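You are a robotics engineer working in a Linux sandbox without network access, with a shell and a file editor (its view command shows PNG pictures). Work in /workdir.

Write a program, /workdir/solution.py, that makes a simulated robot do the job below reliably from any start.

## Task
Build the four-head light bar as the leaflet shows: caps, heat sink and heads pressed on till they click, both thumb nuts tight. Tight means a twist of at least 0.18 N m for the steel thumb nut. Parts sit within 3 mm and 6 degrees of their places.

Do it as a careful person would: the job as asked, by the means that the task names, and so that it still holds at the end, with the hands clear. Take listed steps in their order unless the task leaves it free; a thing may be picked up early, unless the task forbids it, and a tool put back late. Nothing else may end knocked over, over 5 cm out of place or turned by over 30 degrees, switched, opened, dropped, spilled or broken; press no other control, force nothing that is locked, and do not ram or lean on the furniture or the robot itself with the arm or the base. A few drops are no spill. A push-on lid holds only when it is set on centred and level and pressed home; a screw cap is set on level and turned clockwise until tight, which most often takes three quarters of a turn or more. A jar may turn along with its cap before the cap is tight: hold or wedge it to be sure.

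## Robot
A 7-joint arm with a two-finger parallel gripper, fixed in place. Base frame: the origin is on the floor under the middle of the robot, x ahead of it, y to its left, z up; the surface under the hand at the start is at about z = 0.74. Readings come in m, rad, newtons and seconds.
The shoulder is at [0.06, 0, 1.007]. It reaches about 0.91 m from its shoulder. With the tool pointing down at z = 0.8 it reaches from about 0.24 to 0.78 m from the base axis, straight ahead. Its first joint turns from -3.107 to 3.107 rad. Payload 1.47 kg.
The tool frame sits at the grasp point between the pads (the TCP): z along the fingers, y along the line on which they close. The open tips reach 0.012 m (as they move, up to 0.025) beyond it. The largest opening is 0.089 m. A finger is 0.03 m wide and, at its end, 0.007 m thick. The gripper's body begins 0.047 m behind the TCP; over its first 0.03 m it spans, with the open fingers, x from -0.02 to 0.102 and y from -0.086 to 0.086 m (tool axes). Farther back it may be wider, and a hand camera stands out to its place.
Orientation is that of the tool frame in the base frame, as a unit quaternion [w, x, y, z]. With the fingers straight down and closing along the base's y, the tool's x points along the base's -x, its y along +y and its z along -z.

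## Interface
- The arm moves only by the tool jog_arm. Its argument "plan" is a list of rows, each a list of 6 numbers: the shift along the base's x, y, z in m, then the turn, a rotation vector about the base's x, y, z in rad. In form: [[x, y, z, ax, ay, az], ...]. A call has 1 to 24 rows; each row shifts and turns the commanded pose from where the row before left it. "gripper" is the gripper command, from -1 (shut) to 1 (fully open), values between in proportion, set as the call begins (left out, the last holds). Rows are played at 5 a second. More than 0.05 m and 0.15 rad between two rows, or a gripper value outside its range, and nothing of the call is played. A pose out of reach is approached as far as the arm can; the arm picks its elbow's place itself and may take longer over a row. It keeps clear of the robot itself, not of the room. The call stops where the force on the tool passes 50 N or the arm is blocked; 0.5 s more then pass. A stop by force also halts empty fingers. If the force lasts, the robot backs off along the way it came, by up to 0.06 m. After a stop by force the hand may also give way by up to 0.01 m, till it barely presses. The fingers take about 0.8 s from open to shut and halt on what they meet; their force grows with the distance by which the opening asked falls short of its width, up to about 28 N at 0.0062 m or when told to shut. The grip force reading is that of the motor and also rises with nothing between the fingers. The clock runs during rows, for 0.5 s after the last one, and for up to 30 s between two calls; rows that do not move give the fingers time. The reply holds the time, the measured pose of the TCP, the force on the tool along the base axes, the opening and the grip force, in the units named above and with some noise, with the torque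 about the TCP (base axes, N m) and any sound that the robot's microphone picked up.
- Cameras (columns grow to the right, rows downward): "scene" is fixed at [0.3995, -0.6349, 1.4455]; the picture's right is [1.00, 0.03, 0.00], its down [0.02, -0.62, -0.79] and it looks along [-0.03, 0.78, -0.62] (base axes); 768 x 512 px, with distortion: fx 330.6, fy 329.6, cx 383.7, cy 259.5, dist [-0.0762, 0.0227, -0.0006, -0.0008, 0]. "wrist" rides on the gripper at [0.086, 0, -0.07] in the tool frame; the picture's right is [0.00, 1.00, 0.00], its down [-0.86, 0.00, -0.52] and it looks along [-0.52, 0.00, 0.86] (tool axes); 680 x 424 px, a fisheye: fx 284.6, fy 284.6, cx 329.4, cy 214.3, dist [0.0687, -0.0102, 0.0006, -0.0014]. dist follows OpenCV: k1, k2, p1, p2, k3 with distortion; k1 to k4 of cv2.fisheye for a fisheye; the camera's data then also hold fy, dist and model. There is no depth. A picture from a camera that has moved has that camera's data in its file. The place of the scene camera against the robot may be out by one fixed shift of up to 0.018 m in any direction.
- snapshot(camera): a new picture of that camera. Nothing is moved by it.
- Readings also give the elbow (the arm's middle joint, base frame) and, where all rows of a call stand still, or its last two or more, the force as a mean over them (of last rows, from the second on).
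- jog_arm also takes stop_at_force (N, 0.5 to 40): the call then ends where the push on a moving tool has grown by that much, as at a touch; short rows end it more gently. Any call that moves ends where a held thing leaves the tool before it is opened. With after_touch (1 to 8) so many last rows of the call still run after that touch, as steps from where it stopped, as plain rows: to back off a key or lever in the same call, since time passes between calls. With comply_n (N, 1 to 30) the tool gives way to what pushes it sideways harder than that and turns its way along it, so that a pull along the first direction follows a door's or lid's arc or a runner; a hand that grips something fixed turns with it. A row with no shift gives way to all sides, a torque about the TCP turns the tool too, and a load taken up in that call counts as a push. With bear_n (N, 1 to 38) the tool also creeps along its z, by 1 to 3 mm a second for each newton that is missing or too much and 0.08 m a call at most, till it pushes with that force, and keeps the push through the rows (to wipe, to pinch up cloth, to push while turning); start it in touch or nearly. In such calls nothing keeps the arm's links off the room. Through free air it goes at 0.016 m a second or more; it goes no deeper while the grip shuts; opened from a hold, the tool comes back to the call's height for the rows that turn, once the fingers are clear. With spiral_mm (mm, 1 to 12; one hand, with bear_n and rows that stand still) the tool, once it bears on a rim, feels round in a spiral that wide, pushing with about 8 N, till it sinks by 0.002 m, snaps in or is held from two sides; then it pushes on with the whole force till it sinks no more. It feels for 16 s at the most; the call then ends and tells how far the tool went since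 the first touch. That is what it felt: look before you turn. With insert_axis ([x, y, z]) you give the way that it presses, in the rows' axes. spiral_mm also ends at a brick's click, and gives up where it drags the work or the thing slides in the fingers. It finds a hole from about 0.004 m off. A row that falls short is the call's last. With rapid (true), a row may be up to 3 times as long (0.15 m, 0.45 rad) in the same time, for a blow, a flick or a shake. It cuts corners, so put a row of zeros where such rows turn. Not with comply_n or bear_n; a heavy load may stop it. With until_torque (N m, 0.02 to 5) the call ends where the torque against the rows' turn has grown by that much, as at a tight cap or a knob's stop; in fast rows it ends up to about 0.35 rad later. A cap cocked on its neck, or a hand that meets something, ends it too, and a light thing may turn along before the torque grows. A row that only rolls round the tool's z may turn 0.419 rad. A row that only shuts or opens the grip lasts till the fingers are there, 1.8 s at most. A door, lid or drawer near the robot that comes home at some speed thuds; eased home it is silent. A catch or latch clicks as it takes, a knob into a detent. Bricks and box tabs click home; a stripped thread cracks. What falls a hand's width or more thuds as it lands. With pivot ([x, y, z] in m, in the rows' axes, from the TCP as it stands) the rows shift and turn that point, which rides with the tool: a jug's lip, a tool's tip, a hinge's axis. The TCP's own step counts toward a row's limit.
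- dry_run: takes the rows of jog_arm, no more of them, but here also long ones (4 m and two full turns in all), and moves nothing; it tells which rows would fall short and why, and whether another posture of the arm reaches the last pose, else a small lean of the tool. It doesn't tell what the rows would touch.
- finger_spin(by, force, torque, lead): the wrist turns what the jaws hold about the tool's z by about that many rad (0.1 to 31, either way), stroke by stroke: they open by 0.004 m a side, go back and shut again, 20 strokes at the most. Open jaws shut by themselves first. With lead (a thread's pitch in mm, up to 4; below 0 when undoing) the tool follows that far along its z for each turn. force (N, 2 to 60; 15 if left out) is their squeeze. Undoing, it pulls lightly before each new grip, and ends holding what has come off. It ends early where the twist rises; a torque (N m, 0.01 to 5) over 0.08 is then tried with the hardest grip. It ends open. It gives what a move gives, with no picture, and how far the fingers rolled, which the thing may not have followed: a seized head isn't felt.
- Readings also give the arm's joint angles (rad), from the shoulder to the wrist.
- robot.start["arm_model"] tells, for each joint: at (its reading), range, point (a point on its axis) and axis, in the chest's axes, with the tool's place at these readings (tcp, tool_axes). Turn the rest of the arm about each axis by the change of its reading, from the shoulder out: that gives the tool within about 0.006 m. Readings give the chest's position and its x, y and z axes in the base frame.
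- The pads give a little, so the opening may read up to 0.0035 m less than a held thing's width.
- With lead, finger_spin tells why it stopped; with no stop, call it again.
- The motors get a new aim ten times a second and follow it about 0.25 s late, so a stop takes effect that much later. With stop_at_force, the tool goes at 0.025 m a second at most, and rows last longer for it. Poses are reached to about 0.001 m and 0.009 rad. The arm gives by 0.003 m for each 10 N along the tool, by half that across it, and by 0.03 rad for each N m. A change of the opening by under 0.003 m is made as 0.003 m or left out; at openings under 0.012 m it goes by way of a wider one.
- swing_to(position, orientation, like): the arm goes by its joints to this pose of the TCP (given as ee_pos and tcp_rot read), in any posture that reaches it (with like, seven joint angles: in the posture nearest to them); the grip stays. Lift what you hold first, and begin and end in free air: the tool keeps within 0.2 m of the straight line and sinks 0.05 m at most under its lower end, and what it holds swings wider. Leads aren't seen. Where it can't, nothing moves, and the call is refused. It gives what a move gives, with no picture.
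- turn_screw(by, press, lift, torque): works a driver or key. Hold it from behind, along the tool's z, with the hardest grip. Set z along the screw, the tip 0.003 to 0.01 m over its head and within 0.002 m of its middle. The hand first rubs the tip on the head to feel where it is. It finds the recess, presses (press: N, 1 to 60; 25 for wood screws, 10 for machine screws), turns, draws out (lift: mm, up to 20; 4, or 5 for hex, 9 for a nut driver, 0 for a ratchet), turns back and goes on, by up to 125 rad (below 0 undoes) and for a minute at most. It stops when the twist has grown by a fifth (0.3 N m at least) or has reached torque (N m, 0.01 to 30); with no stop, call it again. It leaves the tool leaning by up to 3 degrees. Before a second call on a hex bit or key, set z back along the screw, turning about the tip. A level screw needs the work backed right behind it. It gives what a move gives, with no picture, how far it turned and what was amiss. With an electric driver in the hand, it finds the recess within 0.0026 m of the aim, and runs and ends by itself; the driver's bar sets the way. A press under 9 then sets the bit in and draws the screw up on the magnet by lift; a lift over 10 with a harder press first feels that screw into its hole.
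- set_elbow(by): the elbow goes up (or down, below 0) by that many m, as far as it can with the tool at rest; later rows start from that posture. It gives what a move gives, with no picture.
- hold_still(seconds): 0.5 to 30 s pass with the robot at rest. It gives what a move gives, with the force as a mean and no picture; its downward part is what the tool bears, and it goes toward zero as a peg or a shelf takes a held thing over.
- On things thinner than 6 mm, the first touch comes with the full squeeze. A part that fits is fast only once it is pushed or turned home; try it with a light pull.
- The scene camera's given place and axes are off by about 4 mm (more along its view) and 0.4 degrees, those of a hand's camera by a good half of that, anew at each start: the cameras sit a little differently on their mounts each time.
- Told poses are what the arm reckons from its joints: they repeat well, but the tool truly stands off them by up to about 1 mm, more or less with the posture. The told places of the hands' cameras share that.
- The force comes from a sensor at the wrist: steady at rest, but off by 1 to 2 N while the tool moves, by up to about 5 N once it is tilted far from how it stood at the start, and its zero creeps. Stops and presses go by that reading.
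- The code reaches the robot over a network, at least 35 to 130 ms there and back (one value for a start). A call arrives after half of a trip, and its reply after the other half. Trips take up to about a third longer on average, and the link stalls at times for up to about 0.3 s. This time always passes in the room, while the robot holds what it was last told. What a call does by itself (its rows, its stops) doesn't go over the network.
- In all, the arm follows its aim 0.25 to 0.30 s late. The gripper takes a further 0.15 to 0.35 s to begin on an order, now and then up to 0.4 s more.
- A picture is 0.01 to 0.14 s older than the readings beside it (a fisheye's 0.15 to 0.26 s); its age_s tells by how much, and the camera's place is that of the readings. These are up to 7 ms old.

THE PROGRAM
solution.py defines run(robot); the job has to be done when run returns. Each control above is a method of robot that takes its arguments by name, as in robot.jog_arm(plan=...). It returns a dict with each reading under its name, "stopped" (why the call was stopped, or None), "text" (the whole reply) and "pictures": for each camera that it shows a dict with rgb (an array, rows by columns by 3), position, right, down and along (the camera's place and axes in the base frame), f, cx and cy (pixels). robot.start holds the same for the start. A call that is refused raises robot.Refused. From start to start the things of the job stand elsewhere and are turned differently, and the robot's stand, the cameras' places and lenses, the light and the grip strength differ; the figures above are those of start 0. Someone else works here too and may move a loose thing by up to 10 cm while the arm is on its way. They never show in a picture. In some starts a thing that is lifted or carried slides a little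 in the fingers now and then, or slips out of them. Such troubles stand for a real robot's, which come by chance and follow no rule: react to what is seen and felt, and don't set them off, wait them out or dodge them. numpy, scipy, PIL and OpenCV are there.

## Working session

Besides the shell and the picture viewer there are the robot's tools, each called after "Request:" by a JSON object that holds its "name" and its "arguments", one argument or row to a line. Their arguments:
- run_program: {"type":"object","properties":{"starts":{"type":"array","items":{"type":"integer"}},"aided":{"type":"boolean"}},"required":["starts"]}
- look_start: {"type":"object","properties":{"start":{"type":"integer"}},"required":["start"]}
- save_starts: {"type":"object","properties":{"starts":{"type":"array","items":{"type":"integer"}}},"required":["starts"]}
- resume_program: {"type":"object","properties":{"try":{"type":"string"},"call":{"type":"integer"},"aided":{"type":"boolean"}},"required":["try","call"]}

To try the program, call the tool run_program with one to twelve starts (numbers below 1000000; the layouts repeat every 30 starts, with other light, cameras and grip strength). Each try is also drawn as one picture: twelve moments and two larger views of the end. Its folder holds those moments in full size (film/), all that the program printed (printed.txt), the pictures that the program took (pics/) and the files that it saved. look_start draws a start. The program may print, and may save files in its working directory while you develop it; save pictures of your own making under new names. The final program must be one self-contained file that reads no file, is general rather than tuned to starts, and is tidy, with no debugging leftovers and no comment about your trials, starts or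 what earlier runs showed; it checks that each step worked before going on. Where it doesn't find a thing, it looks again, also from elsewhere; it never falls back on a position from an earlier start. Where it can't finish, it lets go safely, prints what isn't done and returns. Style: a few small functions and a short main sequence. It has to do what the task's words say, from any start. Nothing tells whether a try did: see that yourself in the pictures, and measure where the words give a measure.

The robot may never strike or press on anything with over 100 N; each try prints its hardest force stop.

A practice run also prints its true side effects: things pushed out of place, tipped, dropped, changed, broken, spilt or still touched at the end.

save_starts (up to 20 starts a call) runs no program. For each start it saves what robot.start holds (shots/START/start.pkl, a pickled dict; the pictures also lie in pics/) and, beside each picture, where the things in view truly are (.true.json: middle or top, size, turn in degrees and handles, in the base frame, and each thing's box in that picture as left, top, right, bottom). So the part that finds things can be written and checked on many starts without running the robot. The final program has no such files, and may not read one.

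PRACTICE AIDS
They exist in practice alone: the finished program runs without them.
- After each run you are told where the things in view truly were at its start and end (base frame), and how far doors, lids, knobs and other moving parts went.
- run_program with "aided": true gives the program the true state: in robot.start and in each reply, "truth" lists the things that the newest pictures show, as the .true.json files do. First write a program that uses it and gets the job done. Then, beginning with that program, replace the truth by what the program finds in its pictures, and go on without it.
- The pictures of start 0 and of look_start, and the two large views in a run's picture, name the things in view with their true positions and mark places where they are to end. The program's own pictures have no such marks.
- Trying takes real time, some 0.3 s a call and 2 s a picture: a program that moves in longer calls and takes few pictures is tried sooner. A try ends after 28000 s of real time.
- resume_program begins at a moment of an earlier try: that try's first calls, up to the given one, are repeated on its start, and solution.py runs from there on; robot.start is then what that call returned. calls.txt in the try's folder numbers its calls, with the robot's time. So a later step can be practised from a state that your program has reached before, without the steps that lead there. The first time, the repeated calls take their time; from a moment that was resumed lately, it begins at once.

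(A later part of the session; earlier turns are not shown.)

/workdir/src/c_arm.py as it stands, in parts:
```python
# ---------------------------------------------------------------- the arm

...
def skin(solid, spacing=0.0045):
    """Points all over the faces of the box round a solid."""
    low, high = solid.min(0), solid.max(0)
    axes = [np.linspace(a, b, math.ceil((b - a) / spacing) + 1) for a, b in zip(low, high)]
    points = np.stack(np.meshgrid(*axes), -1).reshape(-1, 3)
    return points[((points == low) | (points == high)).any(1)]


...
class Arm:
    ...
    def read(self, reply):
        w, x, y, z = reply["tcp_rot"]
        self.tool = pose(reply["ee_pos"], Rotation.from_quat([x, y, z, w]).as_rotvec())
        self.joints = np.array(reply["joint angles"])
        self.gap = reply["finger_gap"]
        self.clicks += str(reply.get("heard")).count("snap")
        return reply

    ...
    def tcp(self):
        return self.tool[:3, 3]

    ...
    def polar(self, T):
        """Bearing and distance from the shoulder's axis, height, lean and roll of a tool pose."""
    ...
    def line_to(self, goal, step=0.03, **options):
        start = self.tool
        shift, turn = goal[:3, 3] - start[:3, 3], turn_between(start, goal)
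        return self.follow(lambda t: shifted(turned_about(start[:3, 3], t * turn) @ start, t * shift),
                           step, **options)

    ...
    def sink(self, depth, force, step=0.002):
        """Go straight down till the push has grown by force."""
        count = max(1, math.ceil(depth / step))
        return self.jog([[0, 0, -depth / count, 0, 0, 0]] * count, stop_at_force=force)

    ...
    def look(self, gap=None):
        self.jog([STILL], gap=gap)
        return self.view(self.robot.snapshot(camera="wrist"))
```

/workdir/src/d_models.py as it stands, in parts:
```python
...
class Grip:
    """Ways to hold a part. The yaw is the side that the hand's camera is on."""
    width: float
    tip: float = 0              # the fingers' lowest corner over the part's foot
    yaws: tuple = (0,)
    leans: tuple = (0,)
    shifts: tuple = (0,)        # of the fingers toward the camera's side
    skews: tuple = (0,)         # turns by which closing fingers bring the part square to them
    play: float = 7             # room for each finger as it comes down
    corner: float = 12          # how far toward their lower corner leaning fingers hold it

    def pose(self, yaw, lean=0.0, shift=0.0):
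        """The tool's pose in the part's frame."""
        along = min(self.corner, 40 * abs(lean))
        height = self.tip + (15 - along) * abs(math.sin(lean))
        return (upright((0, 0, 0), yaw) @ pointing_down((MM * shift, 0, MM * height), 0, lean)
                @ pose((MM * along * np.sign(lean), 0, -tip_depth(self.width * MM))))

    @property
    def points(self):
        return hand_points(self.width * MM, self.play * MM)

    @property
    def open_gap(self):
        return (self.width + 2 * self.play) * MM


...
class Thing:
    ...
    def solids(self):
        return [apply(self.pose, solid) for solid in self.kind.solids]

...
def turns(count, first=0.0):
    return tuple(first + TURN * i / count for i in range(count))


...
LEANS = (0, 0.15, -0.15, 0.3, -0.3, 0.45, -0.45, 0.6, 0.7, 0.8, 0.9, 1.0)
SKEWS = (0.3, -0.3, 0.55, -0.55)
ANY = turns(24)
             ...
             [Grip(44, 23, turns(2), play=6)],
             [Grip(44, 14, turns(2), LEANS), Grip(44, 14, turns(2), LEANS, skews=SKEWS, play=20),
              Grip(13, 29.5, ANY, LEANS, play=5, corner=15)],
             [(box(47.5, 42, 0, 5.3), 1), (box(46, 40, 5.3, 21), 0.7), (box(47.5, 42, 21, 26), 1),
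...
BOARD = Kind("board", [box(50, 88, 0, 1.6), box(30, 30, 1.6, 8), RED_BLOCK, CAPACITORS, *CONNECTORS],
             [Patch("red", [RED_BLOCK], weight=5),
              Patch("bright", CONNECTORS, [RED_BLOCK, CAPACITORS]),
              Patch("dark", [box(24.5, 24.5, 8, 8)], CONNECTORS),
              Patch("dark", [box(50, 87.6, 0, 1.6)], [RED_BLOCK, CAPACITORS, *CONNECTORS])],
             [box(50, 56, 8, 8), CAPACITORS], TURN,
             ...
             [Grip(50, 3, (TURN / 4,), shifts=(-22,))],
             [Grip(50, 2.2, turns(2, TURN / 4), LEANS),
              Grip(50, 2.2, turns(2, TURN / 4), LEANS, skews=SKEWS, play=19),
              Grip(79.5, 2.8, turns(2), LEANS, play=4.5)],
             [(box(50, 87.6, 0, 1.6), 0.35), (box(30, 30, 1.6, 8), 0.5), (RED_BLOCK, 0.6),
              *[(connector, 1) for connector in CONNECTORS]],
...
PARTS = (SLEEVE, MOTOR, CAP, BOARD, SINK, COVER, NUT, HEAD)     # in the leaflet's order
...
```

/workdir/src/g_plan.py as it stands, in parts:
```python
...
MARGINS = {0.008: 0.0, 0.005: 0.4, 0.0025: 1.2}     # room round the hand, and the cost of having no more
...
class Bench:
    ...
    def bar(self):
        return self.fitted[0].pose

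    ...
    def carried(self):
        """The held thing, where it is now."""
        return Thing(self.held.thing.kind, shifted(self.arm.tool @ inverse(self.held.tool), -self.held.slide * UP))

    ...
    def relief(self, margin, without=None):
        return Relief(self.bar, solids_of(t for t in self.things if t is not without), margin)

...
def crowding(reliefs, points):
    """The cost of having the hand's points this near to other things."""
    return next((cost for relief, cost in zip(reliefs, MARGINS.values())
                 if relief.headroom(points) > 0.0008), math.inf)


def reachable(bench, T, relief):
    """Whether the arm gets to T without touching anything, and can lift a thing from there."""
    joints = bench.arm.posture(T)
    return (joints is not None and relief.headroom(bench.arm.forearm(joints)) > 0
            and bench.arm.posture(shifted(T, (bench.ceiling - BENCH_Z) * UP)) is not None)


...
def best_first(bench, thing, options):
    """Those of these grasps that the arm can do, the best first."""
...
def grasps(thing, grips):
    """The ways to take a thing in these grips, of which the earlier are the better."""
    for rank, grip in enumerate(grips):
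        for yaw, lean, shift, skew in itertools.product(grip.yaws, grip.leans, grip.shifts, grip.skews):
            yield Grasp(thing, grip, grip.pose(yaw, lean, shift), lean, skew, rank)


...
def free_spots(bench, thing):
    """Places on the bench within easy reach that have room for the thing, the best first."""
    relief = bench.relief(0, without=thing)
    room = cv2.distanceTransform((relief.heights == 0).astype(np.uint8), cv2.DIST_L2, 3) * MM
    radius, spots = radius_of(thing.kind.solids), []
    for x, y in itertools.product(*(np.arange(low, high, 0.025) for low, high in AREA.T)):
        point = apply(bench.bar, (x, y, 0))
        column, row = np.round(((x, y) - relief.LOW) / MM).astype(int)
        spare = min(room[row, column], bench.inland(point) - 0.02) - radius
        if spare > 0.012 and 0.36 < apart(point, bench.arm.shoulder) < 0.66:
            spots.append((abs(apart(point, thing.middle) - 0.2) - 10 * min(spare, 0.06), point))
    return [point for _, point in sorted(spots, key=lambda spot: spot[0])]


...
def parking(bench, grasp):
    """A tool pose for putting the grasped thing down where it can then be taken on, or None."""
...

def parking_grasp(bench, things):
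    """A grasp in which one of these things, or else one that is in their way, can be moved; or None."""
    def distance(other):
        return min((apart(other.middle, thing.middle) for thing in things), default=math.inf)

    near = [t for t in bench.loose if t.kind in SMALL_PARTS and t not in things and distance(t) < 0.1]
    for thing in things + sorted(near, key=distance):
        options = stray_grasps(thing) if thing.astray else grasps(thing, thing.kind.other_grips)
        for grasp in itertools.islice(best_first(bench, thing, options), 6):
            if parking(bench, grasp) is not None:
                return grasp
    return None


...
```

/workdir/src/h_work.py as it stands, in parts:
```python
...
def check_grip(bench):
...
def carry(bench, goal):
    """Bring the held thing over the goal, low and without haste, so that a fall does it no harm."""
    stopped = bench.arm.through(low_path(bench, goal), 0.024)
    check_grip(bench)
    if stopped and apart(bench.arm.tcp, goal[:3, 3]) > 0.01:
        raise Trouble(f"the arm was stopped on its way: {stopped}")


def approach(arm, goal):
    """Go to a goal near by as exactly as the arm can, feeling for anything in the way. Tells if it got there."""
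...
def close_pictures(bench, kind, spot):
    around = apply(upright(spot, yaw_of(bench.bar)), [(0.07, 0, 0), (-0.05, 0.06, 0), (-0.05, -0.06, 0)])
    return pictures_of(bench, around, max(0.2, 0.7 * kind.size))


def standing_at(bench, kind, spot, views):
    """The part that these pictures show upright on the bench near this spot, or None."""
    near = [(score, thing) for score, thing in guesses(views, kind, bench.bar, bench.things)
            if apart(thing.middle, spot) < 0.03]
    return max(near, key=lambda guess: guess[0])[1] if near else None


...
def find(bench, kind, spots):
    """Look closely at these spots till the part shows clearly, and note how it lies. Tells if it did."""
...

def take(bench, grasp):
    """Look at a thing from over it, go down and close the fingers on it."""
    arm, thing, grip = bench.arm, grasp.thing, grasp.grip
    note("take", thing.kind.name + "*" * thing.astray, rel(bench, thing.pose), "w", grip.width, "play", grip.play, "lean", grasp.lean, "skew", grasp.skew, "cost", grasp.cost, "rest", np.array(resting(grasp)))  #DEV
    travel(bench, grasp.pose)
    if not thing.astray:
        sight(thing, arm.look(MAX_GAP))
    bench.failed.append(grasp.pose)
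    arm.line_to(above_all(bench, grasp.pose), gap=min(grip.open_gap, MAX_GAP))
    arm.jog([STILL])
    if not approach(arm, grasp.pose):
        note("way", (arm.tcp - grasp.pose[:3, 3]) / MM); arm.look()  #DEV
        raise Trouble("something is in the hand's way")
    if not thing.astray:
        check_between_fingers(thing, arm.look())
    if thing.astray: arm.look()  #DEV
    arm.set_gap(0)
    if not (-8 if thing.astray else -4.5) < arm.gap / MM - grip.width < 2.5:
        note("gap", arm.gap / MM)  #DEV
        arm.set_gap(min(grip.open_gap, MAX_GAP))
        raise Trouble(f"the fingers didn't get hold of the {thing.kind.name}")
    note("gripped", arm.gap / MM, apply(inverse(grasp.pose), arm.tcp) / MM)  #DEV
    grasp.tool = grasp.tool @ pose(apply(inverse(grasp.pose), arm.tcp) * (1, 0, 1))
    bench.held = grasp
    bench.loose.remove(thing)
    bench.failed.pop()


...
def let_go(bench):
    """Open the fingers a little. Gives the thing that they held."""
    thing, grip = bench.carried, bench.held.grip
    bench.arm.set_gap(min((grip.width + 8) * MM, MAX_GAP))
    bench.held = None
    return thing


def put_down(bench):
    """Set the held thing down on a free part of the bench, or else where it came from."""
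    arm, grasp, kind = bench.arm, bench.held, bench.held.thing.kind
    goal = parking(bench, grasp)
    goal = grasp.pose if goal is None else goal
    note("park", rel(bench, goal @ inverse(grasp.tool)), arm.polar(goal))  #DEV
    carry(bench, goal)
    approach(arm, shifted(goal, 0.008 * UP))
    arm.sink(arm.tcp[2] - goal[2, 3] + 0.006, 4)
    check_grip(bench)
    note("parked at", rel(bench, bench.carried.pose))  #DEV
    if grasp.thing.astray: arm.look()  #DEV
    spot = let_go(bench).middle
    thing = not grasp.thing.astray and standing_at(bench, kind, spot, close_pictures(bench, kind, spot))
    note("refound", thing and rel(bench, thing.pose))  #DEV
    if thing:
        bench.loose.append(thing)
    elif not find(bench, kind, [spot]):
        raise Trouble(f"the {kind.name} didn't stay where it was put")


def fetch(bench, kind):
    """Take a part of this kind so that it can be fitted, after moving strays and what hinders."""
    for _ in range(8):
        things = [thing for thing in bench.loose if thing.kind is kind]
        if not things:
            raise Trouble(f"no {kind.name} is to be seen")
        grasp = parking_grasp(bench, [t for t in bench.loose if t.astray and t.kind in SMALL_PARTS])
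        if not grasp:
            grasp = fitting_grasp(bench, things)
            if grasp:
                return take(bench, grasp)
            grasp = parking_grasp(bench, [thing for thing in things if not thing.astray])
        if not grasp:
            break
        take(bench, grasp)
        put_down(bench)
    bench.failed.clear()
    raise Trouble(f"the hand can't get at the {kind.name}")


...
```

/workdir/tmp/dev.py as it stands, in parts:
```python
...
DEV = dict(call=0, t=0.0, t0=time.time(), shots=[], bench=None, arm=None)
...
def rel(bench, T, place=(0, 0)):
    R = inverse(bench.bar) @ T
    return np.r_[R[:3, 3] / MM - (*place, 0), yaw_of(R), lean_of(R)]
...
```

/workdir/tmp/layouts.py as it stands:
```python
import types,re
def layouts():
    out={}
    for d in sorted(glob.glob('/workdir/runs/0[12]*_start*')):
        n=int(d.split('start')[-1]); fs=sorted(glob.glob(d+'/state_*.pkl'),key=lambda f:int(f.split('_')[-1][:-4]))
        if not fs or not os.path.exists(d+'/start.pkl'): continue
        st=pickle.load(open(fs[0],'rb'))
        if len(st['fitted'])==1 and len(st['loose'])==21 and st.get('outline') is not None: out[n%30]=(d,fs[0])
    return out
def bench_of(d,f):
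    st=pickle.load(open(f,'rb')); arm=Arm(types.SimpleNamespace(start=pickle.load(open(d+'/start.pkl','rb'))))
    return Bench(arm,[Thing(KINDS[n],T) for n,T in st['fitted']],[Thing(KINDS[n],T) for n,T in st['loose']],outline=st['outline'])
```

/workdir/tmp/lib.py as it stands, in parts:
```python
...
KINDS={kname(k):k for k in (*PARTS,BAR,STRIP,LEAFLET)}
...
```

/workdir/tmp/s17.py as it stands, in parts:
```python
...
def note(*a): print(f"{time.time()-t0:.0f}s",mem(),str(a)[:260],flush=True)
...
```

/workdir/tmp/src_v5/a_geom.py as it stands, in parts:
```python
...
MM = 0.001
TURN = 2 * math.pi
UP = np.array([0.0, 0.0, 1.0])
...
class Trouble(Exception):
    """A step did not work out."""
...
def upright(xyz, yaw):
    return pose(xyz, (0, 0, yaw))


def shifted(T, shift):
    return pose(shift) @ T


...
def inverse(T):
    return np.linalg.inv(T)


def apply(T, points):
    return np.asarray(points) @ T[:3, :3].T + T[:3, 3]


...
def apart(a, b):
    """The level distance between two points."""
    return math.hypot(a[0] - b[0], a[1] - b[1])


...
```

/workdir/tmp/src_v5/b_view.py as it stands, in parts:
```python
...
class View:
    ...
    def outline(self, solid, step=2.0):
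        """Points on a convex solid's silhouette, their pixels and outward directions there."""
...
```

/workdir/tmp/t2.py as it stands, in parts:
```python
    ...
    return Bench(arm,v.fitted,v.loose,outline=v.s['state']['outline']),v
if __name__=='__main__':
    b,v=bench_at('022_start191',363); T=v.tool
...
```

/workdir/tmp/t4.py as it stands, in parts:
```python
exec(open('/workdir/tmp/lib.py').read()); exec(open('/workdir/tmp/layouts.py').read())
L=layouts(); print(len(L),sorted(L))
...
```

```bash
cd /workdir; export OMP_NUM_THREADS=1 OPENBLAS_NUM_THREADS=1; cat > tmp/t5.py <<'EOF'
exec(open('/workdir/tmp/lib.py').read()); exec(open('/workdir/tmp/layouts.py').read())
from multiprocessing import Pool
L=layouts()
def staged(k,kind):
    b=bench_of(*L[k])
    for other in PARTS[:PARTS.index(kind)]:
        b.loose=[t for t in b.loose if t.kind is not other]
        b.fitted+=[Thing(other,b.bar@upright(MM*np.array([*p,other.seat.home]),other.seat.yaw)) for p in other.seat.places]
    return b
def one(a):
    k,name=a; kind=KINDS[name]; b=staged(k,kind); out=[]
    things=sorted((t for t in b.loose if t.kind is kind),key=lambda t:apart(t.middle,b.arm.shoulder))
    for t in things:
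        d=apart(t.middle,b.arm.shoulder)
        if d>0.76:
            T0=t.pose; row=f"{k:2d} {name} {d:.2f}:"
            per=min(kind.period,TURN/2)
            for a in ([0] if not per else np.arange(10)/10*per):
                t.pose=T0@upright((0,0,0),a)
                g=next(best_first(b,t,grasps(t,kind.other_grips)),None)
                row+=' '+('----------' if g is None else f"w{g.grip.width:2.0f}l{g.lean:.1f}s{abs(g.skew):.1f}")
            out.append(row)
        b.loose.remove(t)
    return out
if __name__=='__main__':
  with Pool(2) as p:
    for rows in p.imap(one,[(k,n) for n in sys.argv[1:] for k in sorted(L)]):
        for r in rows: print(r,flush=True)
EOF
time python tmp/t5.py board motor head sleeve cap
```

```text
 0 board 0.85: w50l0.9s0.6 w50l0.7s0.6 w50l0.8s0.0 w50l0.7s0.0 w50l0.7s0.0 w50l0.8s0.0 w50l0.7s0.6 w50l0.9s0.6 w80l0.7s0.0 w80l0.7s0.0
 2 board 0.86: w50l0.8s0.0 w50l0.8s0.3 w50l0.9s0.6 ---------- w80l0.9s0.0 w80l0.9s0.0 ---------- w50l0.8s0.6 w50l0.8s0.3 w50l0.8s0.0
 3 board 0.83: ---------- ---------- ---------- ---------- ---------- ---------- w50l0.8s0.0 w50l0.6s0.0 w50l0.6s0.6 ----------
 4 board 0.84: w50l0.7s0.0 w50l0.6s0.0 w50l0.7s0.0 w50l0.6s0.6 w50l0.7s0.6 w80l0.7s0.0 w80l0.7s0.0 w80l0.7s0.0 w50l0.7s0.6 w50l0.6s0.6
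10 board 0.81: w50l0.6s0.0 w50l0.7s0.0 w50l0.6s0.6 w80l0.5s0.0 w80l0.5s0.0 w50l0.6s0.6 w50l0.7s0.0 w50l0.6s0.0 w50l0.5s0.0 w50l0.5s0.0
11 board 0.79: w50l0.5s0.6 ---------- w50l0.6s0.6 w50l0.5s0.6 w50l0.6s0.0 w50l0.5s0.0 w50l0.5s0.6 w50l0.5s0.0 w50l0.5s0.0 w50l0.5s0.3
15 board 0.79: w50l0.5s0.3 w50l0.5s0.6 w80l0.5s0.0 w80l0.5s0.0 w50l0.6s0.3 w50l0.6s0.0 w50l0.5s0.0 w50l0.5s0.0 w50l0.5s0.0 w50l0.5s0.0
23 board 0.84: w50l0.6s0.0 w50l0.8s0.0 w50l0.7s0.6 w80l0.7s0.0 w80l0.6s0.0 w80l0.7s0.0 w50l0.7s0.6 w50l0.8s0.0 w50l0.6s0.0 w50l0.6s0.0
25 board 0.77: w50l0.5s0.0 w50l0.5s0.0 w50l0.3s0.0 w50l0.3s0.0 w50l0.5s0.0 w50l0.5s0.0 w50l0.7s0.0 w50l0.5s0.6 w50l0.5s0.6 w50l0.7s0.0
28 board 0.79: w50l0.6s0.0 w50l0.5s0.0 w50l0.5s0.0 w50l0.5s0.0 w50l0.5s0.0 w50l0.6s0.0 w50l0.5s0.6 w50l0.6s0.6 w80l0.5s0.0 w50l0.5s0.6
29 board 0.78: w50l0.5s0.0 w50l0.6s0.0 w50l0.5s0.6 w50l0.7s0.6 w50l0.6s0.3 w50l0.6s0.0 w50l0.5s0.0 w50l0.6s0.6 w50l0.5s0.6 w50l0.5s0.0
 0 motor 0.80: w44l0.7s0.0 w44l0.6s0.0 w44l0.5s0.0 w44l0.5s0.0 w44l0.6s0.0 w44l0.7s0.0 w44l0.6s0.6 w13l0.5s0.0 w13l0.5s0.0 w44l0.6s0.6
 5 motor 0.85: w13l0.7s0.0 w13l0.7s0.0 w13l0.7s0.0 w44l0.7s0.6 w44l0.8s0.0 w44l0.7s0.0 w44l0.7s0.0 w44l0.7s0.0 w44l0.7s0.3 w44l0.8s0.6
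 6 motor 0.78: w44l0.5s0.0 w44l0.5s0.0 w44l0.5s0.0 w44l0.5s0.0 w44l0.6s0.0 w44l0.5s0.6 w44l0.6s0.6 w44l0.6s0.6 w44l1.0s0.0 w44l0.6s0.0
 8 motor 0.77: w44l0.5s0.6 w44l0.8s0.0 w44l0.5s0.0 w44l0.5s0.0 w44l0.3s0.0 w44l0.3s0.0 w44l0.3s0.0 w44l0.5s0.0 w44l0.6s0.0 w44l0.5s0.6
 8 motor 0.80: w44l0.6s0.0 w44l0.6s0.3 w13l0.5s0.0 w13l0.5s0.0 w44l0.6s0.3 w44l0.6s0.0 w44l0.5s0.0 w44l0.5s0.0 w44l0.5s0.0 w44l0.5s0.0
 9 motor 0.82: w13l0.6s0.0 w44l0.6s0.6 w44l0.8s0.0 w44l0.6s0.0 w44l0.6s0.0 w44l0.6s0.0 w44l0.6s0.0 w44l1.0s0.0 w44l0.7s0.6 w13l0.6s0.0
11 motor 0.77: w44l0.5s0.0 w44l0.6s0.0 w44l0.5s0.6 w44l0.6s0.6 w44l0.5s0.6 w44l0.6s0.0 w44l0.5s0.0 w44l0.5s0.0 w44l0.5s0.0 w44l0.5s0.0
13 motor 0.78: w44l0.6s0.6 w44l0.5s0.6 w44l0.7s0.0 w44l0.5s0.0 w44l0.5s0.0 w44l0.5s0.0 w44l0.5s0.0 w44l0.5s0.0 w44l0.6s0.0 w44l0.5s0.6
14 motor 0.78: w13l0.5s0.0 w44l0.5s0.6 w44l0.7s0.0 w44l0.5s0.0 w44l0.5s0.0 w44l0.5s0.0 w44l0.5s0.0 w44l0.5s0.0 w44l0.6s0.0 w44l0.5s0.6
14 motor 0.82: w44l0.6s0.6 w44l0.7s0.0 w44l0.6s0.0 w44l0.6s0.0 w44l0.7s0.3 w44l0.7s0.6 w13l0.6s0.0 w13l0.6s0.0 w13l0.6s0.0 w13l0.6s0.0
15 motor 0.87: w44l0.8s0.6 w44l0.9s0.6 w13l0.8s0.0 w13l0.8s0.0 w13l0.8s0.0 w13l0.8s0.0 w44l0.9s0.6 w44l0.9s0.3 w44l0.9s0.0 w44l0.9s0.0
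22 motor 0.76: w44l0.5s0.0 w44l0.6s0.0 w44l0.5s0.6 w44l0.5s0.6 w44l0.8s0.0 w44l0.5s0.0 w44l0.3s0.0 w44l0.3s0.0 w44l0.3s0.0 w44l0.3s0.0
26 motor 0.79: w44l0.5s0.6 w44l0.6s0.6 w13l0.5s0.0 w44l0.5s0.6 w44l0.6s0.0 w44l0.5s0.0 w44l0.5s0.0 w44l0.5s0.0 w44l0.5s0.0 w44l0.6s0.0
 1 head 0.80: w50l0.6s0.0 w50l0.6s0.0 w50l0.5s0.0 w50l0.5s0.0 w50l0.5s0.0 w50l0.5s0.0 w50l0.5s0.0 w50l0.6s0.0 w50l0.6s0.0 w50l0.6s0.0
 4 head 0.76: w50l0.3s0.0 w50l0.3s0.0 w50l0.5s0.0 w50l0.5s0.0 w50l0.5s0.0 w50l0.5s0.0 w50l0.3s0.0 w50l0.3s0.0 w50l0.3s0.0 w50l0.3s0.0
 5 head 0.77: w50l0.3s0.0 w50l0.5s0.0 w50l0.5s0.0 w50l0.5s0.0 w50l0.5s0.0 w50l0.5s0.0 w50l0.5s0.0 w50l0.5s0.0 w50l0.3s0.0 w50l0.3s0.0
 5 head 0.82: w50l0.6s0.0 w50l0.6s0.0 w50l0.6s0.0 w50l0.7s0.0 w50l0.8s0.0 w50l0.7s0.0 w50l0.6s0.0 w50l0.6s0.0 w50l0.6s0.0 w50l0.6s0.0
 6 head 0.83: w50l0.7s0.0 w50l0.6s0.0 w50l0.6s0.0 w50l0.6s0.0 w50l0.6s0.0 w50l0.6s0.0 w50l0.6s0.0 w50l0.7s0.0 w50l0.8s0.0 w50l0.8s0.0
 7 head 0.80: w50l0.6s0.0 w50l0.6s0.0 w50l0.6s0.0 w50l0.6s0.0 w50l0.6s0.0 w50l0.5s0.0 w50l0.5s0.0 w50l0.5s0.0 w50l0.5s0.0 w50l0.5s0.0
 7 head 0.82: w50l0.6s0.0 w50l0.6s0.0 w50l0.6s0.0 w50l0.6s0.0 w50l0.6s0.0 w50l0.6s0.0 w50l0.7s0.0 w50l0.8s0.0 w50l0.7s0.0 w50l0.6s0.0
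14 head 0.81: w50l0.6s0.0 w50l0.7s0.0 w50l0.6s0.3 w50l0.8s0.3 w50l0.7s0.6 w50l0.8s0.6 w50l0.6s0.6 w50l0.7s0.3 w50l0.9s0.0 w50l0.6s0.0
16 head 0.77: w50l0.3s0.0 w50l-0.3s0.0 w50l0.5s0.0 w50l0.5s0.0 w50l0.5s0.0 w50l0.5s0.0 w50l0.5s0.0 w50l0.3s0.0 w50l0.3s0.0 w50l0.3s0.0
17 head 0.84: w50l0.7s0.0 w50l0.8s0.0 w50l1.0s0.0 w50l0.7s0.3 w50l0.8s0.0 w50l0.7s0.0 w50l0.7s0.0 w50l0.7s0.0 w50l0.7s0.0 w50l0.7s0.0
18 head 0.79: w50l0.5s0.0 w50l0.5s0.0 w50l0.5s0.0 w50l0.5s0.0 w50l0.5s0.0 w50l0.5s0.0 w50l0.5s0.0 w50l0.6s0.0 w50l0.6s0.0 w50l0.5s0.0
18 head 0.83: w50l0.6s0.0 w50l0.6s0.0 w50l0.7s0.0 w50l0.8s0.0 w50l0.8s0.0 w50l0.7s0.0 w50l0.6s0.0 w50l0.6s0.0 w50l0.6s0.0 w50l0.6s0.0
18 head 0.83: w50l0.6s0.0 w50l0.7s0.0 w50l0.7s0.0 w50l0.9s0.0 w50l0.9s0.0 w50l0.7s0.0 w50l0.7s0.0 w50l0.6s0.0 w50l0.6s0.0 w50l0.6s0.0
19 head 0.81: w50l0.6s0.0 w50l0.6s0.0 w50l0.6s0.0 w50l0.6s0.0 w50l0.6s0.0 w50l0.6s0.0 w50l0.6s0.0 w50l0.7s0.0 w50l0.7s0.0 w50l0.6s0.0
23 head 0.79: w50l0.5s0.0 w50l0.5s0.0 w50l0.5s0.0 w50l0.5s0.0 w50l0.5s0.0 w50l0.5s0.0 w50l0.5s0.0 w50l0.6s0.0 w50l0.6s0.0 w50l0.6s0.0
24 head 0.81: w50l0.6s0.0 w50l0.6s0.0 w50l0.6s0.0 w50l0.7s0.0 w50l0.6s0.0 w50l0.6s0.0 w50l0.6s0.0 w50l0.6s0.0 w50l0.6s0.0 w50l0.6s0.0
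26 head 0.81: w50l0.6s0.0 w50l0.6s0.0 w50l0.6s0.0 w50l0.6s0.0 w50l0.6s0.0 w50l0.6s0.0 w50l0.6s0.0 w50l0.7s0.0 w50l0.6s0.0 w50l0.6s0.0
27 head 0.81: w50l0.6s0.0 w50l0.6s0.0 w50l0.6s0.0 w50l0.6s0.0 w50l0.6s0.0 w50l0.6s0.0 w50l0.7s0.0 w50l0.6s0.0 w50l0.6s0.0 w50l0.6s0.0
28 head 0.81: w50l0.6s0.0 w50l0.6s0.0 w50l0.7s0.0 w50l0.6s0.0 w50l0.6s0.0 w50l0.6s0.0 w50l0.6s0.0 w50l0.5s0.0 w50l0.5s0.0 w50l0.6s0.0
29 head 0.86: w50l0.8s0.6 w50l0.8s0.3 w50l0.9s0.0 w50l0.8s0.0 w50l0.8s0.0 w50l0.8s0.0 w50l0.8s0.0 w50l0.8s0.0 w50l1.0s0.0 w50l0.8s0.3
 0 sleeve 0.77: w15l0.3s0.0
 9 sleeve 0.78: w15l0.5s0.0
11 sleeve 0.85: w15l0.7s0.0
22 sleeve 0.78: w15l0.5s0.0
 6 cap 0.82: w14l0.6s0.0
17 cap 0.78: w14l0.5s0.0
real	2m22.753s
user	4m41.074s
sys	0m0.619s
```

```bash
cd /workdir; export OMP_NUM_THREADS=1 OPENBLAS_NUM_THREADS=1; for d in runs/01[5-9]* runs/02*; do grep -A5 -E "take .* skew -?0\.[0-9]" $d/log.txt 2>/dev/null | grep -E "take|gripped|gap |TROUBLE" | sed -E 's/^#[0-9]+ [0-9]+s\/[0-9]+ //; s/\[[^]]*\]//g; s/ cost.*//' | tr '\n' ' ' | sed "s|^|$d |; s/$/\n/" ; done | cut -c1-220
python - <<'EOF'
p='src/d_models.py'; s=open(p).read()
s=s.replace('''             [Grip(50, 2.2, turns(2, TURN / 4), LEANS),
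              Grip(50, 2.2, turns(2, TURN / 4), LEANS, skews=SKEWS, play=19),
              Grip(79.5, 2.8, turns(2), LEANS, play=4.5)],
''','''             [Grip(50, 2.2, turns(2, TURN / 4), LEANS), Grip(0, 9, ANY, LEANS, play=0, corner=15)],
''')
s=s.replace('''    width: float
    tip: float = 0 ''','''    width: float                # 0 if the shut fingers only bear on it, to drag it
    tip: float = 0 ''')
open(p,'w').write(s)

p='src/g_plan.py'; s=open(p).read()
s=s.replace('''def parking_grasp(bench, things):''','''def dragging(bench, grasp):
    """A shift that draws the thing under the finger tips straight to a free spot, or None."""
    thing = grasp.thing
    reliefs = [bench.relief(margin, without=thing) for margin in MARGINS]
    points = np.vstack([apply(grasp.pose, grasp.grip.points), apply(thing.pose, skin(thing.kind.solids[0]) + MM * UP)])
    for spot in free_spots(bench, thing):
        shifts = np.linspace(0, (spot - thing.middle) * (1, 1, 0), 24)[1:]
        if (all(crowding(reliefs, points + shift) < math.inf for shift in shifts)
                and all(reachable(bench, shifted(grasp.pose, shift), reliefs[1]) for shift in shifts[::-4])):
            return shifts[-1]
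    return None


def parking_grasp(bench, things):''')
s=s.replace('''            if parking(bench, grasp) is not None:
                return grasp''','''            if (parking if grasp.grip.width else dragging)(bench, grasp) is not None:
                return grasp''')
open(p,'w').write(s)
EOF
sed -e 's/g=next(best_first(b,t,grasps(t,kind.other_grips)),None)/t0=time.time(); g=parking_grasp(b,[t]); g=g if g and g.thing is t else None/; s/^from multi/import time\nfrom multi/; s/s{abs(g.skew):.1f}")/c{g.cost:.1f}")+f"({time.time()-t0:.0f})"/' tmp/t5.py > tmp/t6.py; time python tmp/t6.py board
```

```text
runs/016_start60 take board  w 50 play 19 lean 0.9 skew 0.55 gripped 52  
runs/016_start74 take motor  w 44 play 20 lean 0.6 skew 0.55 TROUBLE the fingers didn't get hold of the motor take motor  w 44 play 20 lean 0.7 skew 0.3 gripped 44.4  
runs/016_start86 take motor  w 44 play 20 lean 0.45 skew -0.55 gripped 44.8  TROUBLE something is in the hand's way 
runs/017_start103 take motor  w 44 play 20 lean 0.6 skew -0.55 gap 64 TROUBLE the fingers didn't get hold of the motor 
runs/017_start105 take motor  w 44 play 20 lean 0.9 skew -0.3 gripped 44  take board  w 50 play 19 lean 0.45 skew -0.3 gripped 50.8  
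runs/017_start93 take board  w 50 play 19 lean 0.6 skew -0.3 gripped 50.8  
runs/018_start125 take board  w 50 play 19 lean 0.3 skew -0.55 gap 21.5 TROUBLE tip board the fingers didn't get hold of the board 
runs/018_start128 take motor  w 44 play 20 lean 0.45 skew 0.55 gripped 44.5  
runs/018_start131 take board  w 50 play 19 lean 0.45 skew -0.55 gap 52.5 TROUBLE tip board the fingers didn't get hold of the board 
runs/018_start133 take motor  w 44 play 20 lean 0.6 skew -0.55 gap 64 TROUBLE tip motor the fingers didn't get hold of the motor 
runs/018_start134 take motor  w 44 play 20 lean 0.6 skew 0.55 gripped 45.2  
runs/020_start165 take motor  w 44 play 20 lean 0.8 skew -0.55 gripped 45.2  
runs/021_start176 take motor  w 44 play 20 lean 0.45 skew -0.55 gripped 44  
runs/022_start180 take board  w 50 play 19 lean 0.9 skew 0.55 gap 52.8 TROUBLE the fingers didn't get hold of the board take board  w 50 play 19 lean 0.8 skew 0.55 gap 52.8 TROUBLE the fingers didn't get hold of the boar
runs/022_start183 take board  w 50 play 19 lean 0.6 skew -0.3 gripped 50.7  
runs/022_start185 take board  w 50 play 19 lean 0.3 skew -0.55 gap 13.2 TROUBLE the fingers didn't get hold of the board 
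runs/022_start188 take motor  w 44 play 20 lean 0.45 skew 0.55 gripped 43.9  
runs/022_start191 take board  w 50 play 19 lean 0.45 skew -0.55 gap 52.8 TROUBLE the fingers didn't get hold of the board 
 0 board 0.85: w 0l0.7c2.2(2) w 0l0.7c2.2(2) w50l0.8c1.5(1) w50l0.7c1.2(0) w50l0.7c1.2(0) w50l0.8c1.5(1) w 0l0.7c2.2(2) w 0l0.7c2.2(2) w 0l0.7c2.2(2) w 0l0.7c2.2(2)
 2 board 0.86: w50l0.8c1.5(1) w 0l0.8c2.4(4) w 0l0.8c2.4(2) w 0l0.8c2.5(3) w 0l0.8c2.5(2) w 0l0.8c2.4(2) w 0l0.8c2.4(4) w 0l0.8c2.4(2) w 0l0.8c2.5(3) w50l0.8c1.5(1)
 3 board 0.83: w 0l0.9c2.8(2) w 0l0.8c2.5(2) w 0l0.7c2.3(2) w 0l0.7c2.3(2) w 0l1.0c3.1(3) w 0l0.9c2.8(3) w 0l0.8c2.5(2) w50l0.6c1.0(0) w 0l0.7c2.3(2) w 0l1.0c3.1(2)
 4 board 0.84: w50l0.7c1.2(1) w50l0.6c1.0(1) w50l0.7c1.2(1) w 0l0.6c2.0(3) w 0l0.6c2.0(2) w 0l0.6c2.0(2) w 0l0.6c2.0(2) w 0l0.6c2.0(2) w 0l0.6c2.0(2) w 0l0.6c2.0(2)
10 board 0.81: w50l0.6c1.0(0) w50l0.7c1.3(1) w 0l0.5c1.7(2) w 0l0.5c1.7(2) w 0l0.5c1.7(2) w 0l0.5c1.7(2) w50l0.7c1.3(1) w50l0.6c1.0(0) w50l0.5c0.7(0) w50l0.5c0.7(0)
11 board 0.79: w 0l0.5c1.7(3) w 0l0.5c1.7(3) w 0l0.5c1.7(3) w 0l0.5c1.7(3) w50l0.6c1.0(0) w50l0.5c0.7(0) w 0l0.5c1.7(2) w50l0.5c0.7(0) w50l0.5c0.7(0) w 0l0.5c1.7(2)
15 board 0.79: ----------(4) ----------(4) ----------(4) ----------(3) ----------(4) w50l0.6c1.0(0) w50l0.5c0.7(0) w50l0.5c0.7(0) w50l0.5c0.7(0) w50l0.5c0.7(0)
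23 board 0.84: w50l0.6c1.0(0) w50l0.8c1.5(1) w 0l0.6c2.0(2) w 0l0.6c2.0(3) w 0l0.6c2.0(2) w 0l0.6c2.0(2) w 0l0.6c2.0(2) w50l0.8c1.5(1) w50l0.6c1.0(0) w50l0.6c1.0(0)
25 board 0.77: w50l0.5c0.7(0) w50l0.5c0.7(0) w50l0.3c0.4(0) w50l0.3c0.4(0) w50l0.5c0.7(0) w50l0.5c0.7(0) w50l0.7c1.3(1) w 0l0.3c1.4(2) w 0l0.3c1.4(2) w50l0.7c1.3(1)
28 board 0.79: w50l0.6c1.0(0) w50l0.5c0.7(0) w50l0.5c0.7(0) w50l0.5c0.7(0) w50l0.5c0.7(0) w50l0.6c1.0(0) w 0l0.5c1.7(2) w 0l0.5c1.7(2) w 0l0.5c1.7(2) w 0l0.5c1.7(2)
29 board 0.78: w50l0.5c0.7(0) w50l0.6c1.1(0) w 0l0.5c1.7(2) w 0l0.5c1.7(2) w 0l0.5c1.7(2) w50l0.6c1.1(0) w50l0.5c1.1(0) w 0l0.5c1.7(2) w 0l0.5c1.7(2) w50l0.5c1.1(0)
real	1m33.002s
user	2m49.188s
sys	0m3.813s
```

```bash
cd /workdir; for d in runs/01[5-9]* runs/02*; do grep -A7 -E "take motor .* w 13 " $d/log.txt 2>/dev/null | grep -E "take|gripped|gap |TROUBLE|parked|refound" | sed -E 's/^#[0-9]+ [0-9]+s\/[0-9]+ //; s/ cost.*//; s/, /,/g' | tr '\n' ' ' | sed "s|^|$d |; s/$/\n/" ; done | cut -c1-300
export OMP_NUM_THREADS=1 OPENBLAS_NUM_THREADS=1; cat > tmp/t7.py <<'EOF'
exec(open('/workdir/tmp/t5.py').read().split("if __name__")[0])
b=staged(15,BOARD); t=[t for t in b.loose if t.kind is BOARD][0]
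for x in b.loose: print(x.kind.name,np.round(apply(inverse(b.bar),x.middle)[:2]/MM),end='; ')
print(); print(np.round(apply(inverse(b.bar),np.c_[b.outline,b.outline[:,0]*0])[:,:2]/MM).tolist())
print([np.round(apply(inverse(b.bar),p)[:2]/MM).tolist() for p in free_spots(b,t)])
EOF
python tmp/t7.py
```

```text
runs/016_start60 take motor [-296.38,-8.76,-0.0,1.51,0.0] w 13 play 5 lean 0 skew 0 gripped 12.8 [-0.0,0.79,-0.05] parked at [-330.22,-85.2,2.2,1.61,0.0] take motor [-330.22,-85.2,-0.0,1.61,0.0] w 44 play 6 lean 0 skew 0 
runs/016_start74 take motor [-478.72,98.81,-0.0,0.72,0.0] w 13 play 5 lean 0.45 skew 0 gripped 12.8 [0.56,-0.44,-0.5] parked at [-480.76,-84.34,0.1,0.94,0.0] take motor [-480.76,-84.34,-0.0,0.94,0.0] w 44 play 6 lean 0 skew 0 
runs/017_start103 take motor [-320.8,140.4,-0.0,0.56,0.0] w 13 play 5 lean 0.45 skew 0 gripped 12.8 [-0.01,-0.3,-0.12] parked at [446.2,-10.05,-0.11,-0.56,0.01] take motor [445.93,-10.18,-0.0,-0.56,0.0] w 44 play 6 lean 0 skew 0 
runs/017_start96 take motor [-302.36,-5.9,-0.0,1.62,0.0] w 13 play 5 lean 0 skew 0 gripped 12.9 [0.24,-0.5,-0.35] parked at [-454.76,-110.17,-0.1,1.93,0.0] take motor [-455.15,-109.81,0.0,1.93,0.0] w 44 play 6 lean 0 skew 0 
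runs/017_start98 take motor [-478.37,69.98,-0.0,0.86,0.0] w 13 play 5 lean 0.3 skew 0 gripped 12.9 [-0.5,0.24,-0.06] parked at [-455.1,-85.12,-0.09,0.88,0.0] take motor [-455.26,-85.01,0.0,0.88,0.0] w 44 play 6 lean 0 skew 0 
runs/017_start99 take motor [-438.91,46.69,0.0,1.1,0.0] w 13 play 5 lean 0.6 skew 0 gripped 12.7 [-0.16,-0.3,-0.06] parked at [-330.31,-85.28,-0.1,1.2,0.0] take motor [-330.35,-85.35,-0.0,1.2,0.0] w 44 play 6 lean 0 skew 0 
runs/022_start180 take motor [-296.51,-9.11,-0.0,1.51,0.0] w 13 play 5 lean 0 skew 0 gripped 12.8 [-0.38,0.25,-0.18] parked at [-330.39,-85.81,-0.3,1.62,0.01] refound [-330.08,-85.85,-0.0,1.61,0.0] take motor [-330.08,-85.85,-0.0,1.61,0.0] w 44 play 6 lean 0 skew 0 
runs/022_start185 take motor [-401.81,104.97,-0.0,0.42,0.0] w 13 play 5 lean 0.7 skew 0 gripped 12.8 [-0.02,0.15,0.11] parked at [-330.2,-108.59,0.2,0.49,0.0] refound [-330.2,-109.55,-0.0,0.5,0.0] take motor [-330.2,-109.55,-0.0,0.5,0.0] w 44 play 6 lean 0 skew 0 
runs/022_start186 take motor [-302.36,-5.97,-0.0,1.62,0.0] w 13 play 5 lean 0 skew 0 gripped 12.8 [-0.31,-0.64,0.01] parked at [-455.31,-109.73,0.2,1.93,0.0] refound [-454.83,-110.0,0.0,1.93,0.0] take motor [-454.83,-110.0,0.0,1.93,0.0] w 44 play 6 lean 0 skew 0 
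runs/022_start189 take motor [-439.2,45.91,-0.0,1.1,0.0] w 13 play 5 lean 0.6 skew 0 gripped 12.8 [0.1,-0.19,-0.35] parked at [-331.25,-86.12,-0.09,1.2,0.01] refound [-331.09,-85.73,-0.0,1.21,0.0] take motor [-331.09,-85.73,-0.0,1.21,0.0] w 44 play 6 lean 0 skew 0 
peg strip [-105. -105.]; leaflet [-81. 368.]; cover [  7. 134.]; thumb nut [-232. -118.]; thumb nut [ 249. -185.]; heat sink [  78. -160.]; head [380. 203.]; head [391. -69.]; head [344.  60.]; head [ 237. -107.]; board [-342.   53.]; 
[[664.0, 456.0], [676.0, 444.0], [676.0, -196.0], [664.0, -208.0], [468.0, -212.0], [-668.0, -212.0], [-680.0, -200.0], [-680.0, 244.0], [-556.0, 416.0], [-544.0, 428.0], [-532.0, 432.0], [-492.0, 440.0], [-364.0, 456.0]]
[[495.0, 65.0], [495.0, 40.0], [520.0, 40.0], [520.0, 15.0], [520.0, -10.0], [545.0, 15.0], [545.0, -10.0], [495.0, 15.0], [545.0, -35.0], [545.0, -60.0], [470.0, 40.0], [520.0, -35.0], [545.0, -85.0], [470.0, 65.0], [520.0, -85.0], [520.0, -60.0], [495.0, -10.0], [470.0, 15.0], [445.0, 40.0], [495.0, -35.0], [495.0, -110.0], [570.0, 15.0], [570.0, -10.0], [570.0, -35.0], [570.0, -60.0], [570.0, -85.0], [520.0, -110.0], [545.0, -110.0], [470.0, -10.0], [445.0, 15.0], [445.0, 65.0], [570.0, -110.0], [495.0, -85.0], [495.0, -60.0]]
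```

```bash
cd /workdir; export OMP_NUM_THREADS=1 OPENBLAS_NUM_THREADS=1; python - <<'EOF'
p='src/g_plan.py'; s=open(p).read()
s=s.replace('''        if spare > 0.012 and 0.36 < apart(point, bench.arm.shoulder) < 0.66:
            spots.append((abs(apart(point, thing.middle) - 0.2) - 10 * min(spare, 0.06), point))
''','''        out = apart(point, bench.arm.shoulder)
        if spare > 0.012 and 0.36 < out < 0.72:
            cost = abs(apart(point, thing.middle) - 0.2) - 10 * min(spare, 0.06) + 20 * max(0, out - 0.66)
            spots.append((cost, point))
''')
open(p,'w').write(s)

p='src/d_models.py'; s=open(p).read()
s=s.replace('''             [Grip(44, 14, turns(2), LEANS), Grip(44, 14, turns(2), LEANS, skews=SKEWS, play=20),
              Grip(13, 29.5, ANY, LEANS, play=5, corner=15)],''','''             [Grip(44, 14, turns(2), LEANS), Grip(13, 29.5, ANY, LEANS, play=5, corner=15),
              Grip(44, 14, turns(2), LEANS, skews=SKEWS, play=20)],''')
open(p,'w').write(s)

p='src/h_work.py'; s=open(p).read()
a=s.index('def put_down('); b=s.index('def fetch(')
s=s[:a]+'''def leave(bench):
    """Let go of the held thing on the bench, and see where it has come to rest."""
    note("parked at", rel(bench, bench.carried.pose))  #DEV
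    was_astray = bench.held.thing.astray
    if was_astray: bench.arm.look()  #DEV
    thing = let_go(bench)
    kind, spot = thing.kind, thing.middle
    standing = not was_astray and standing_at(bench, kind, spot, close_pictures(bench, kind, spot))
    note("refound", standing and rel(bench, standing.pose))  #DEV
    if standing:
        bench.loose.append(standing)
    elif not find(bench, kind, [spot]):
        raise Trouble(f"the {kind.name} didn't stay where it was put")


def put_down(bench):
    """Set the held thing down on a free part of the bench, or else where it came from."""
    arm, grasp = bench.arm, bench.held
    goal = parking(bench, grasp)
    goal = grasp.pose if goal is None else goal
    note("park", rel(bench, goal @ inverse(grasp.tool)), arm.polar(goal))  #DEV
    carry(bench, goal)
    approach(arm, shifted(goal, 0.008 * UP))
    arm.sink(arm.tcp[2] - goal[2, 3] + 0.006, 4)
    check_grip(bench)
    leave(bench)


def drag(bench):
    """Bear lightly on the thing under the finger tips and draw it to a free part of the bench."""
    arm, shift = bench.arm, dragging(bench, bench.held)
    if shift is not None:
        arm.sink(0.008, 3, step=0.001)
        note("drag", shift, (arm.tcp - bench.held.pose[:3, 3]) / MM); arm.look()  #DEV
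        arm.line_to(shifted(arm.tool, shift), 0.005, stop_at_force=15)
        arm.look()  #DEV
    leave(bench)


'''+s[b:]
s=s.replace('''        take(bench, grasp)
        put_down(bench)
    bench.failed.clear()''','''        take(bench, grasp)
        (put_down if grasp.grip.width else drag)(bench)
    bench.failed.clear()''')
open(p,'w').write(s)
EOF
time python tmp/t6.py board; python tmp/sumlog.py 022 183 188 | grep -B1 -A3 '!!' | cut -c1-250
```

```text
 0 board 0.85: w 0l0.7c2.2(2) w 0l0.7c2.2(2) w50l0.8c1.5(1) w50l0.7c1.2(1) w50l0.7c1.2(1) w50l0.8c1.5(1) w 0l0.7c2.2(2) w 0l0.7c2.2(2) w 0l0.7c2.2(2) w 0l0.7c2.2(2)
 2 board 0.86: w50l0.8c1.5(1) w 0l0.8c2.4(5) w 0l0.8c2.4(3) w 0l0.8c2.4(4) w 0l0.8c2.5(2) w 0l0.8c2.4(2) w 0l0.8c2.4(4) w 0l0.8c2.4(2) w 0l0.8c2.4(4) w50l0.8c1.5(1)
 3 board 0.83: w 0l0.9c2.8(3) w 0l0.6c2.0(2) w 0l0.7c2.3(2) w 0l0.7c2.3(3) w 0l1.0c3.1(3) w 0l0.9c2.8(3) w 0l0.6c2.0(2) w50l0.6c1.0(0) w 0l0.7c2.3(2) w 0l1.0c3.1(2)
 4 board 0.84: w50l0.7c1.2(1) w50l0.6c1.0(0) w50l0.7c1.2(1) w 0l0.6c2.0(2) w 0l0.6c2.0(2) w 0l0.6c2.0(2) w 0l0.6c2.0(2) w 0l0.6c2.0(2) w 0l0.6c2.0(2) w 0l0.6c2.0(1)
10 board 0.81: w50l0.6c1.0(0) w50l0.7c1.3(2) w 0l0.5c1.7(3) w 0l0.5c1.7(3) w 0l0.5c1.7(2) w 0l0.5c1.7(2) w50l0.7c1.3(1) w50l0.6c1.0(0) w50l0.5c0.7(0) w50l0.5c0.7(0)
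11 board 0.79: w 0l0.5c1.7(3) w 0l0.5c1.7(2) w 0l0.5c1.7(2) w 0l0.5c1.7(2) w50l0.6c1.0(0) w50l0.5c0.7(0) w 0l0.5c1.7(2) w50l0.5c0.7(0) w50l0.5c0.7(0) w 0l0.5c1.7(2)
15 board 0.79: w 0l0.5c1.7(2) w 0l0.5c1.7(2) w 0l0.5c1.7(2) w 0l0.5c1.7(2) w 0l0.5c1.7(2) w50l0.6c1.0(1) w50l0.5c0.7(0) w50l0.5c0.7(0) w50l0.5c0.7(0) w50l0.5c0.7(0)
23 board 0.84: w50l0.6c1.0(0) w50l0.8c1.5(1) w 0l0.6c2.0(2) w 0l0.6c2.0(2) w 0l0.6c2.0(2) w 0l0.6c2.0(2) w 0l0.6c2.0(3) w50l0.8c1.5(1) w50l0.6c1.0(0) w50l0.6c1.0(0)
25 board 0.77: w50l0.5c0.7(0) w50l0.5c0.7(0) w50l0.3c0.4(0) w50l0.3c0.4(0) w50l0.5c0.7(0) w50l0.5c0.7(0) w50l0.7c1.3(2) w 0l0.3c1.4(2) w 0l0.3c1.4(2) w50l0.7c1.3(2)
28 board 0.79: w50l0.6c1.0(1) w50l0.5c0.7(0) w50l0.5c0.7(0) w50l0.5c0.7(0) w50l0.5c0.7(0) w50l0.6c1.0(1) w 0l0.5c1.7(3) w 0l0.5c1.7(3) w 0l0.5c1.7(3) w 0l0.5c1.7(2)
29 board 0.78: w50l0.5c0.7(0) w50l0.6c1.1(1) w 0l0.5c1.7(3) w 0l0.5c1.7(4) w 0l0.5c1.7(2) w50l0.6c1.1(0) w50l0.5c1.1(0) w 0l0.5c1.7(2) w 0l0.5c1.7(2) w50l0.5c1.1(0)
#499 head hov 0.89 cl -1.59/0.63 g50 sl-0.5/0.49 su(0.0,0.7,100.2) pu(-0.1,0.7,95.9) <snap> PR -0.89 c1
#524 head hov 0.92 cl -1.34/0.59 g50 sl19.8/0.16 su(-0.3,-0.5,128.6) sl17.6/0.14 su(-0.2,-0.1,128.6) sl17.2/0.17 su(0.3,-0.2,128.6) sl17.6/0.17 !!#550 the head doesn't go into its place parked
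#595 head hov 0.94 cl -1.56/0.64 g50 sl-0.5/0.53 su(-0.1,0.1,100.3) pu(0.1,0.1,95.7) <snap> PR -0.49 c1
===== runs/022_start188
 SHORT
#102 sleeve hov 0.98 cl -0.19/0.81 g14.9 slip [-38.95,-112.0,50.3,0.02,0.0] !!#112 the sleeve slipped out SHORT
#182 sleeve hov 0.97 cl 0/0 !!#192 the sleeve is no longer where it was SHORT
#295 sleeve* w15p8l0.0s0 g14.5 parked
#320 sleeve hov 1 cl 0.12/0.91 g14.9 sl-0.3/0.70 su(-0.3,0.0,39.7) PR 0.027 c0
#343 sleeve hov 1 cl 0.39/0.94 g14.5 sl-0.3/0.24 su(-0.1,-0.9,40.9) PR -0.17 c0
real	1m33.863s
user	2m53.868s
sys	0m3.411s
```

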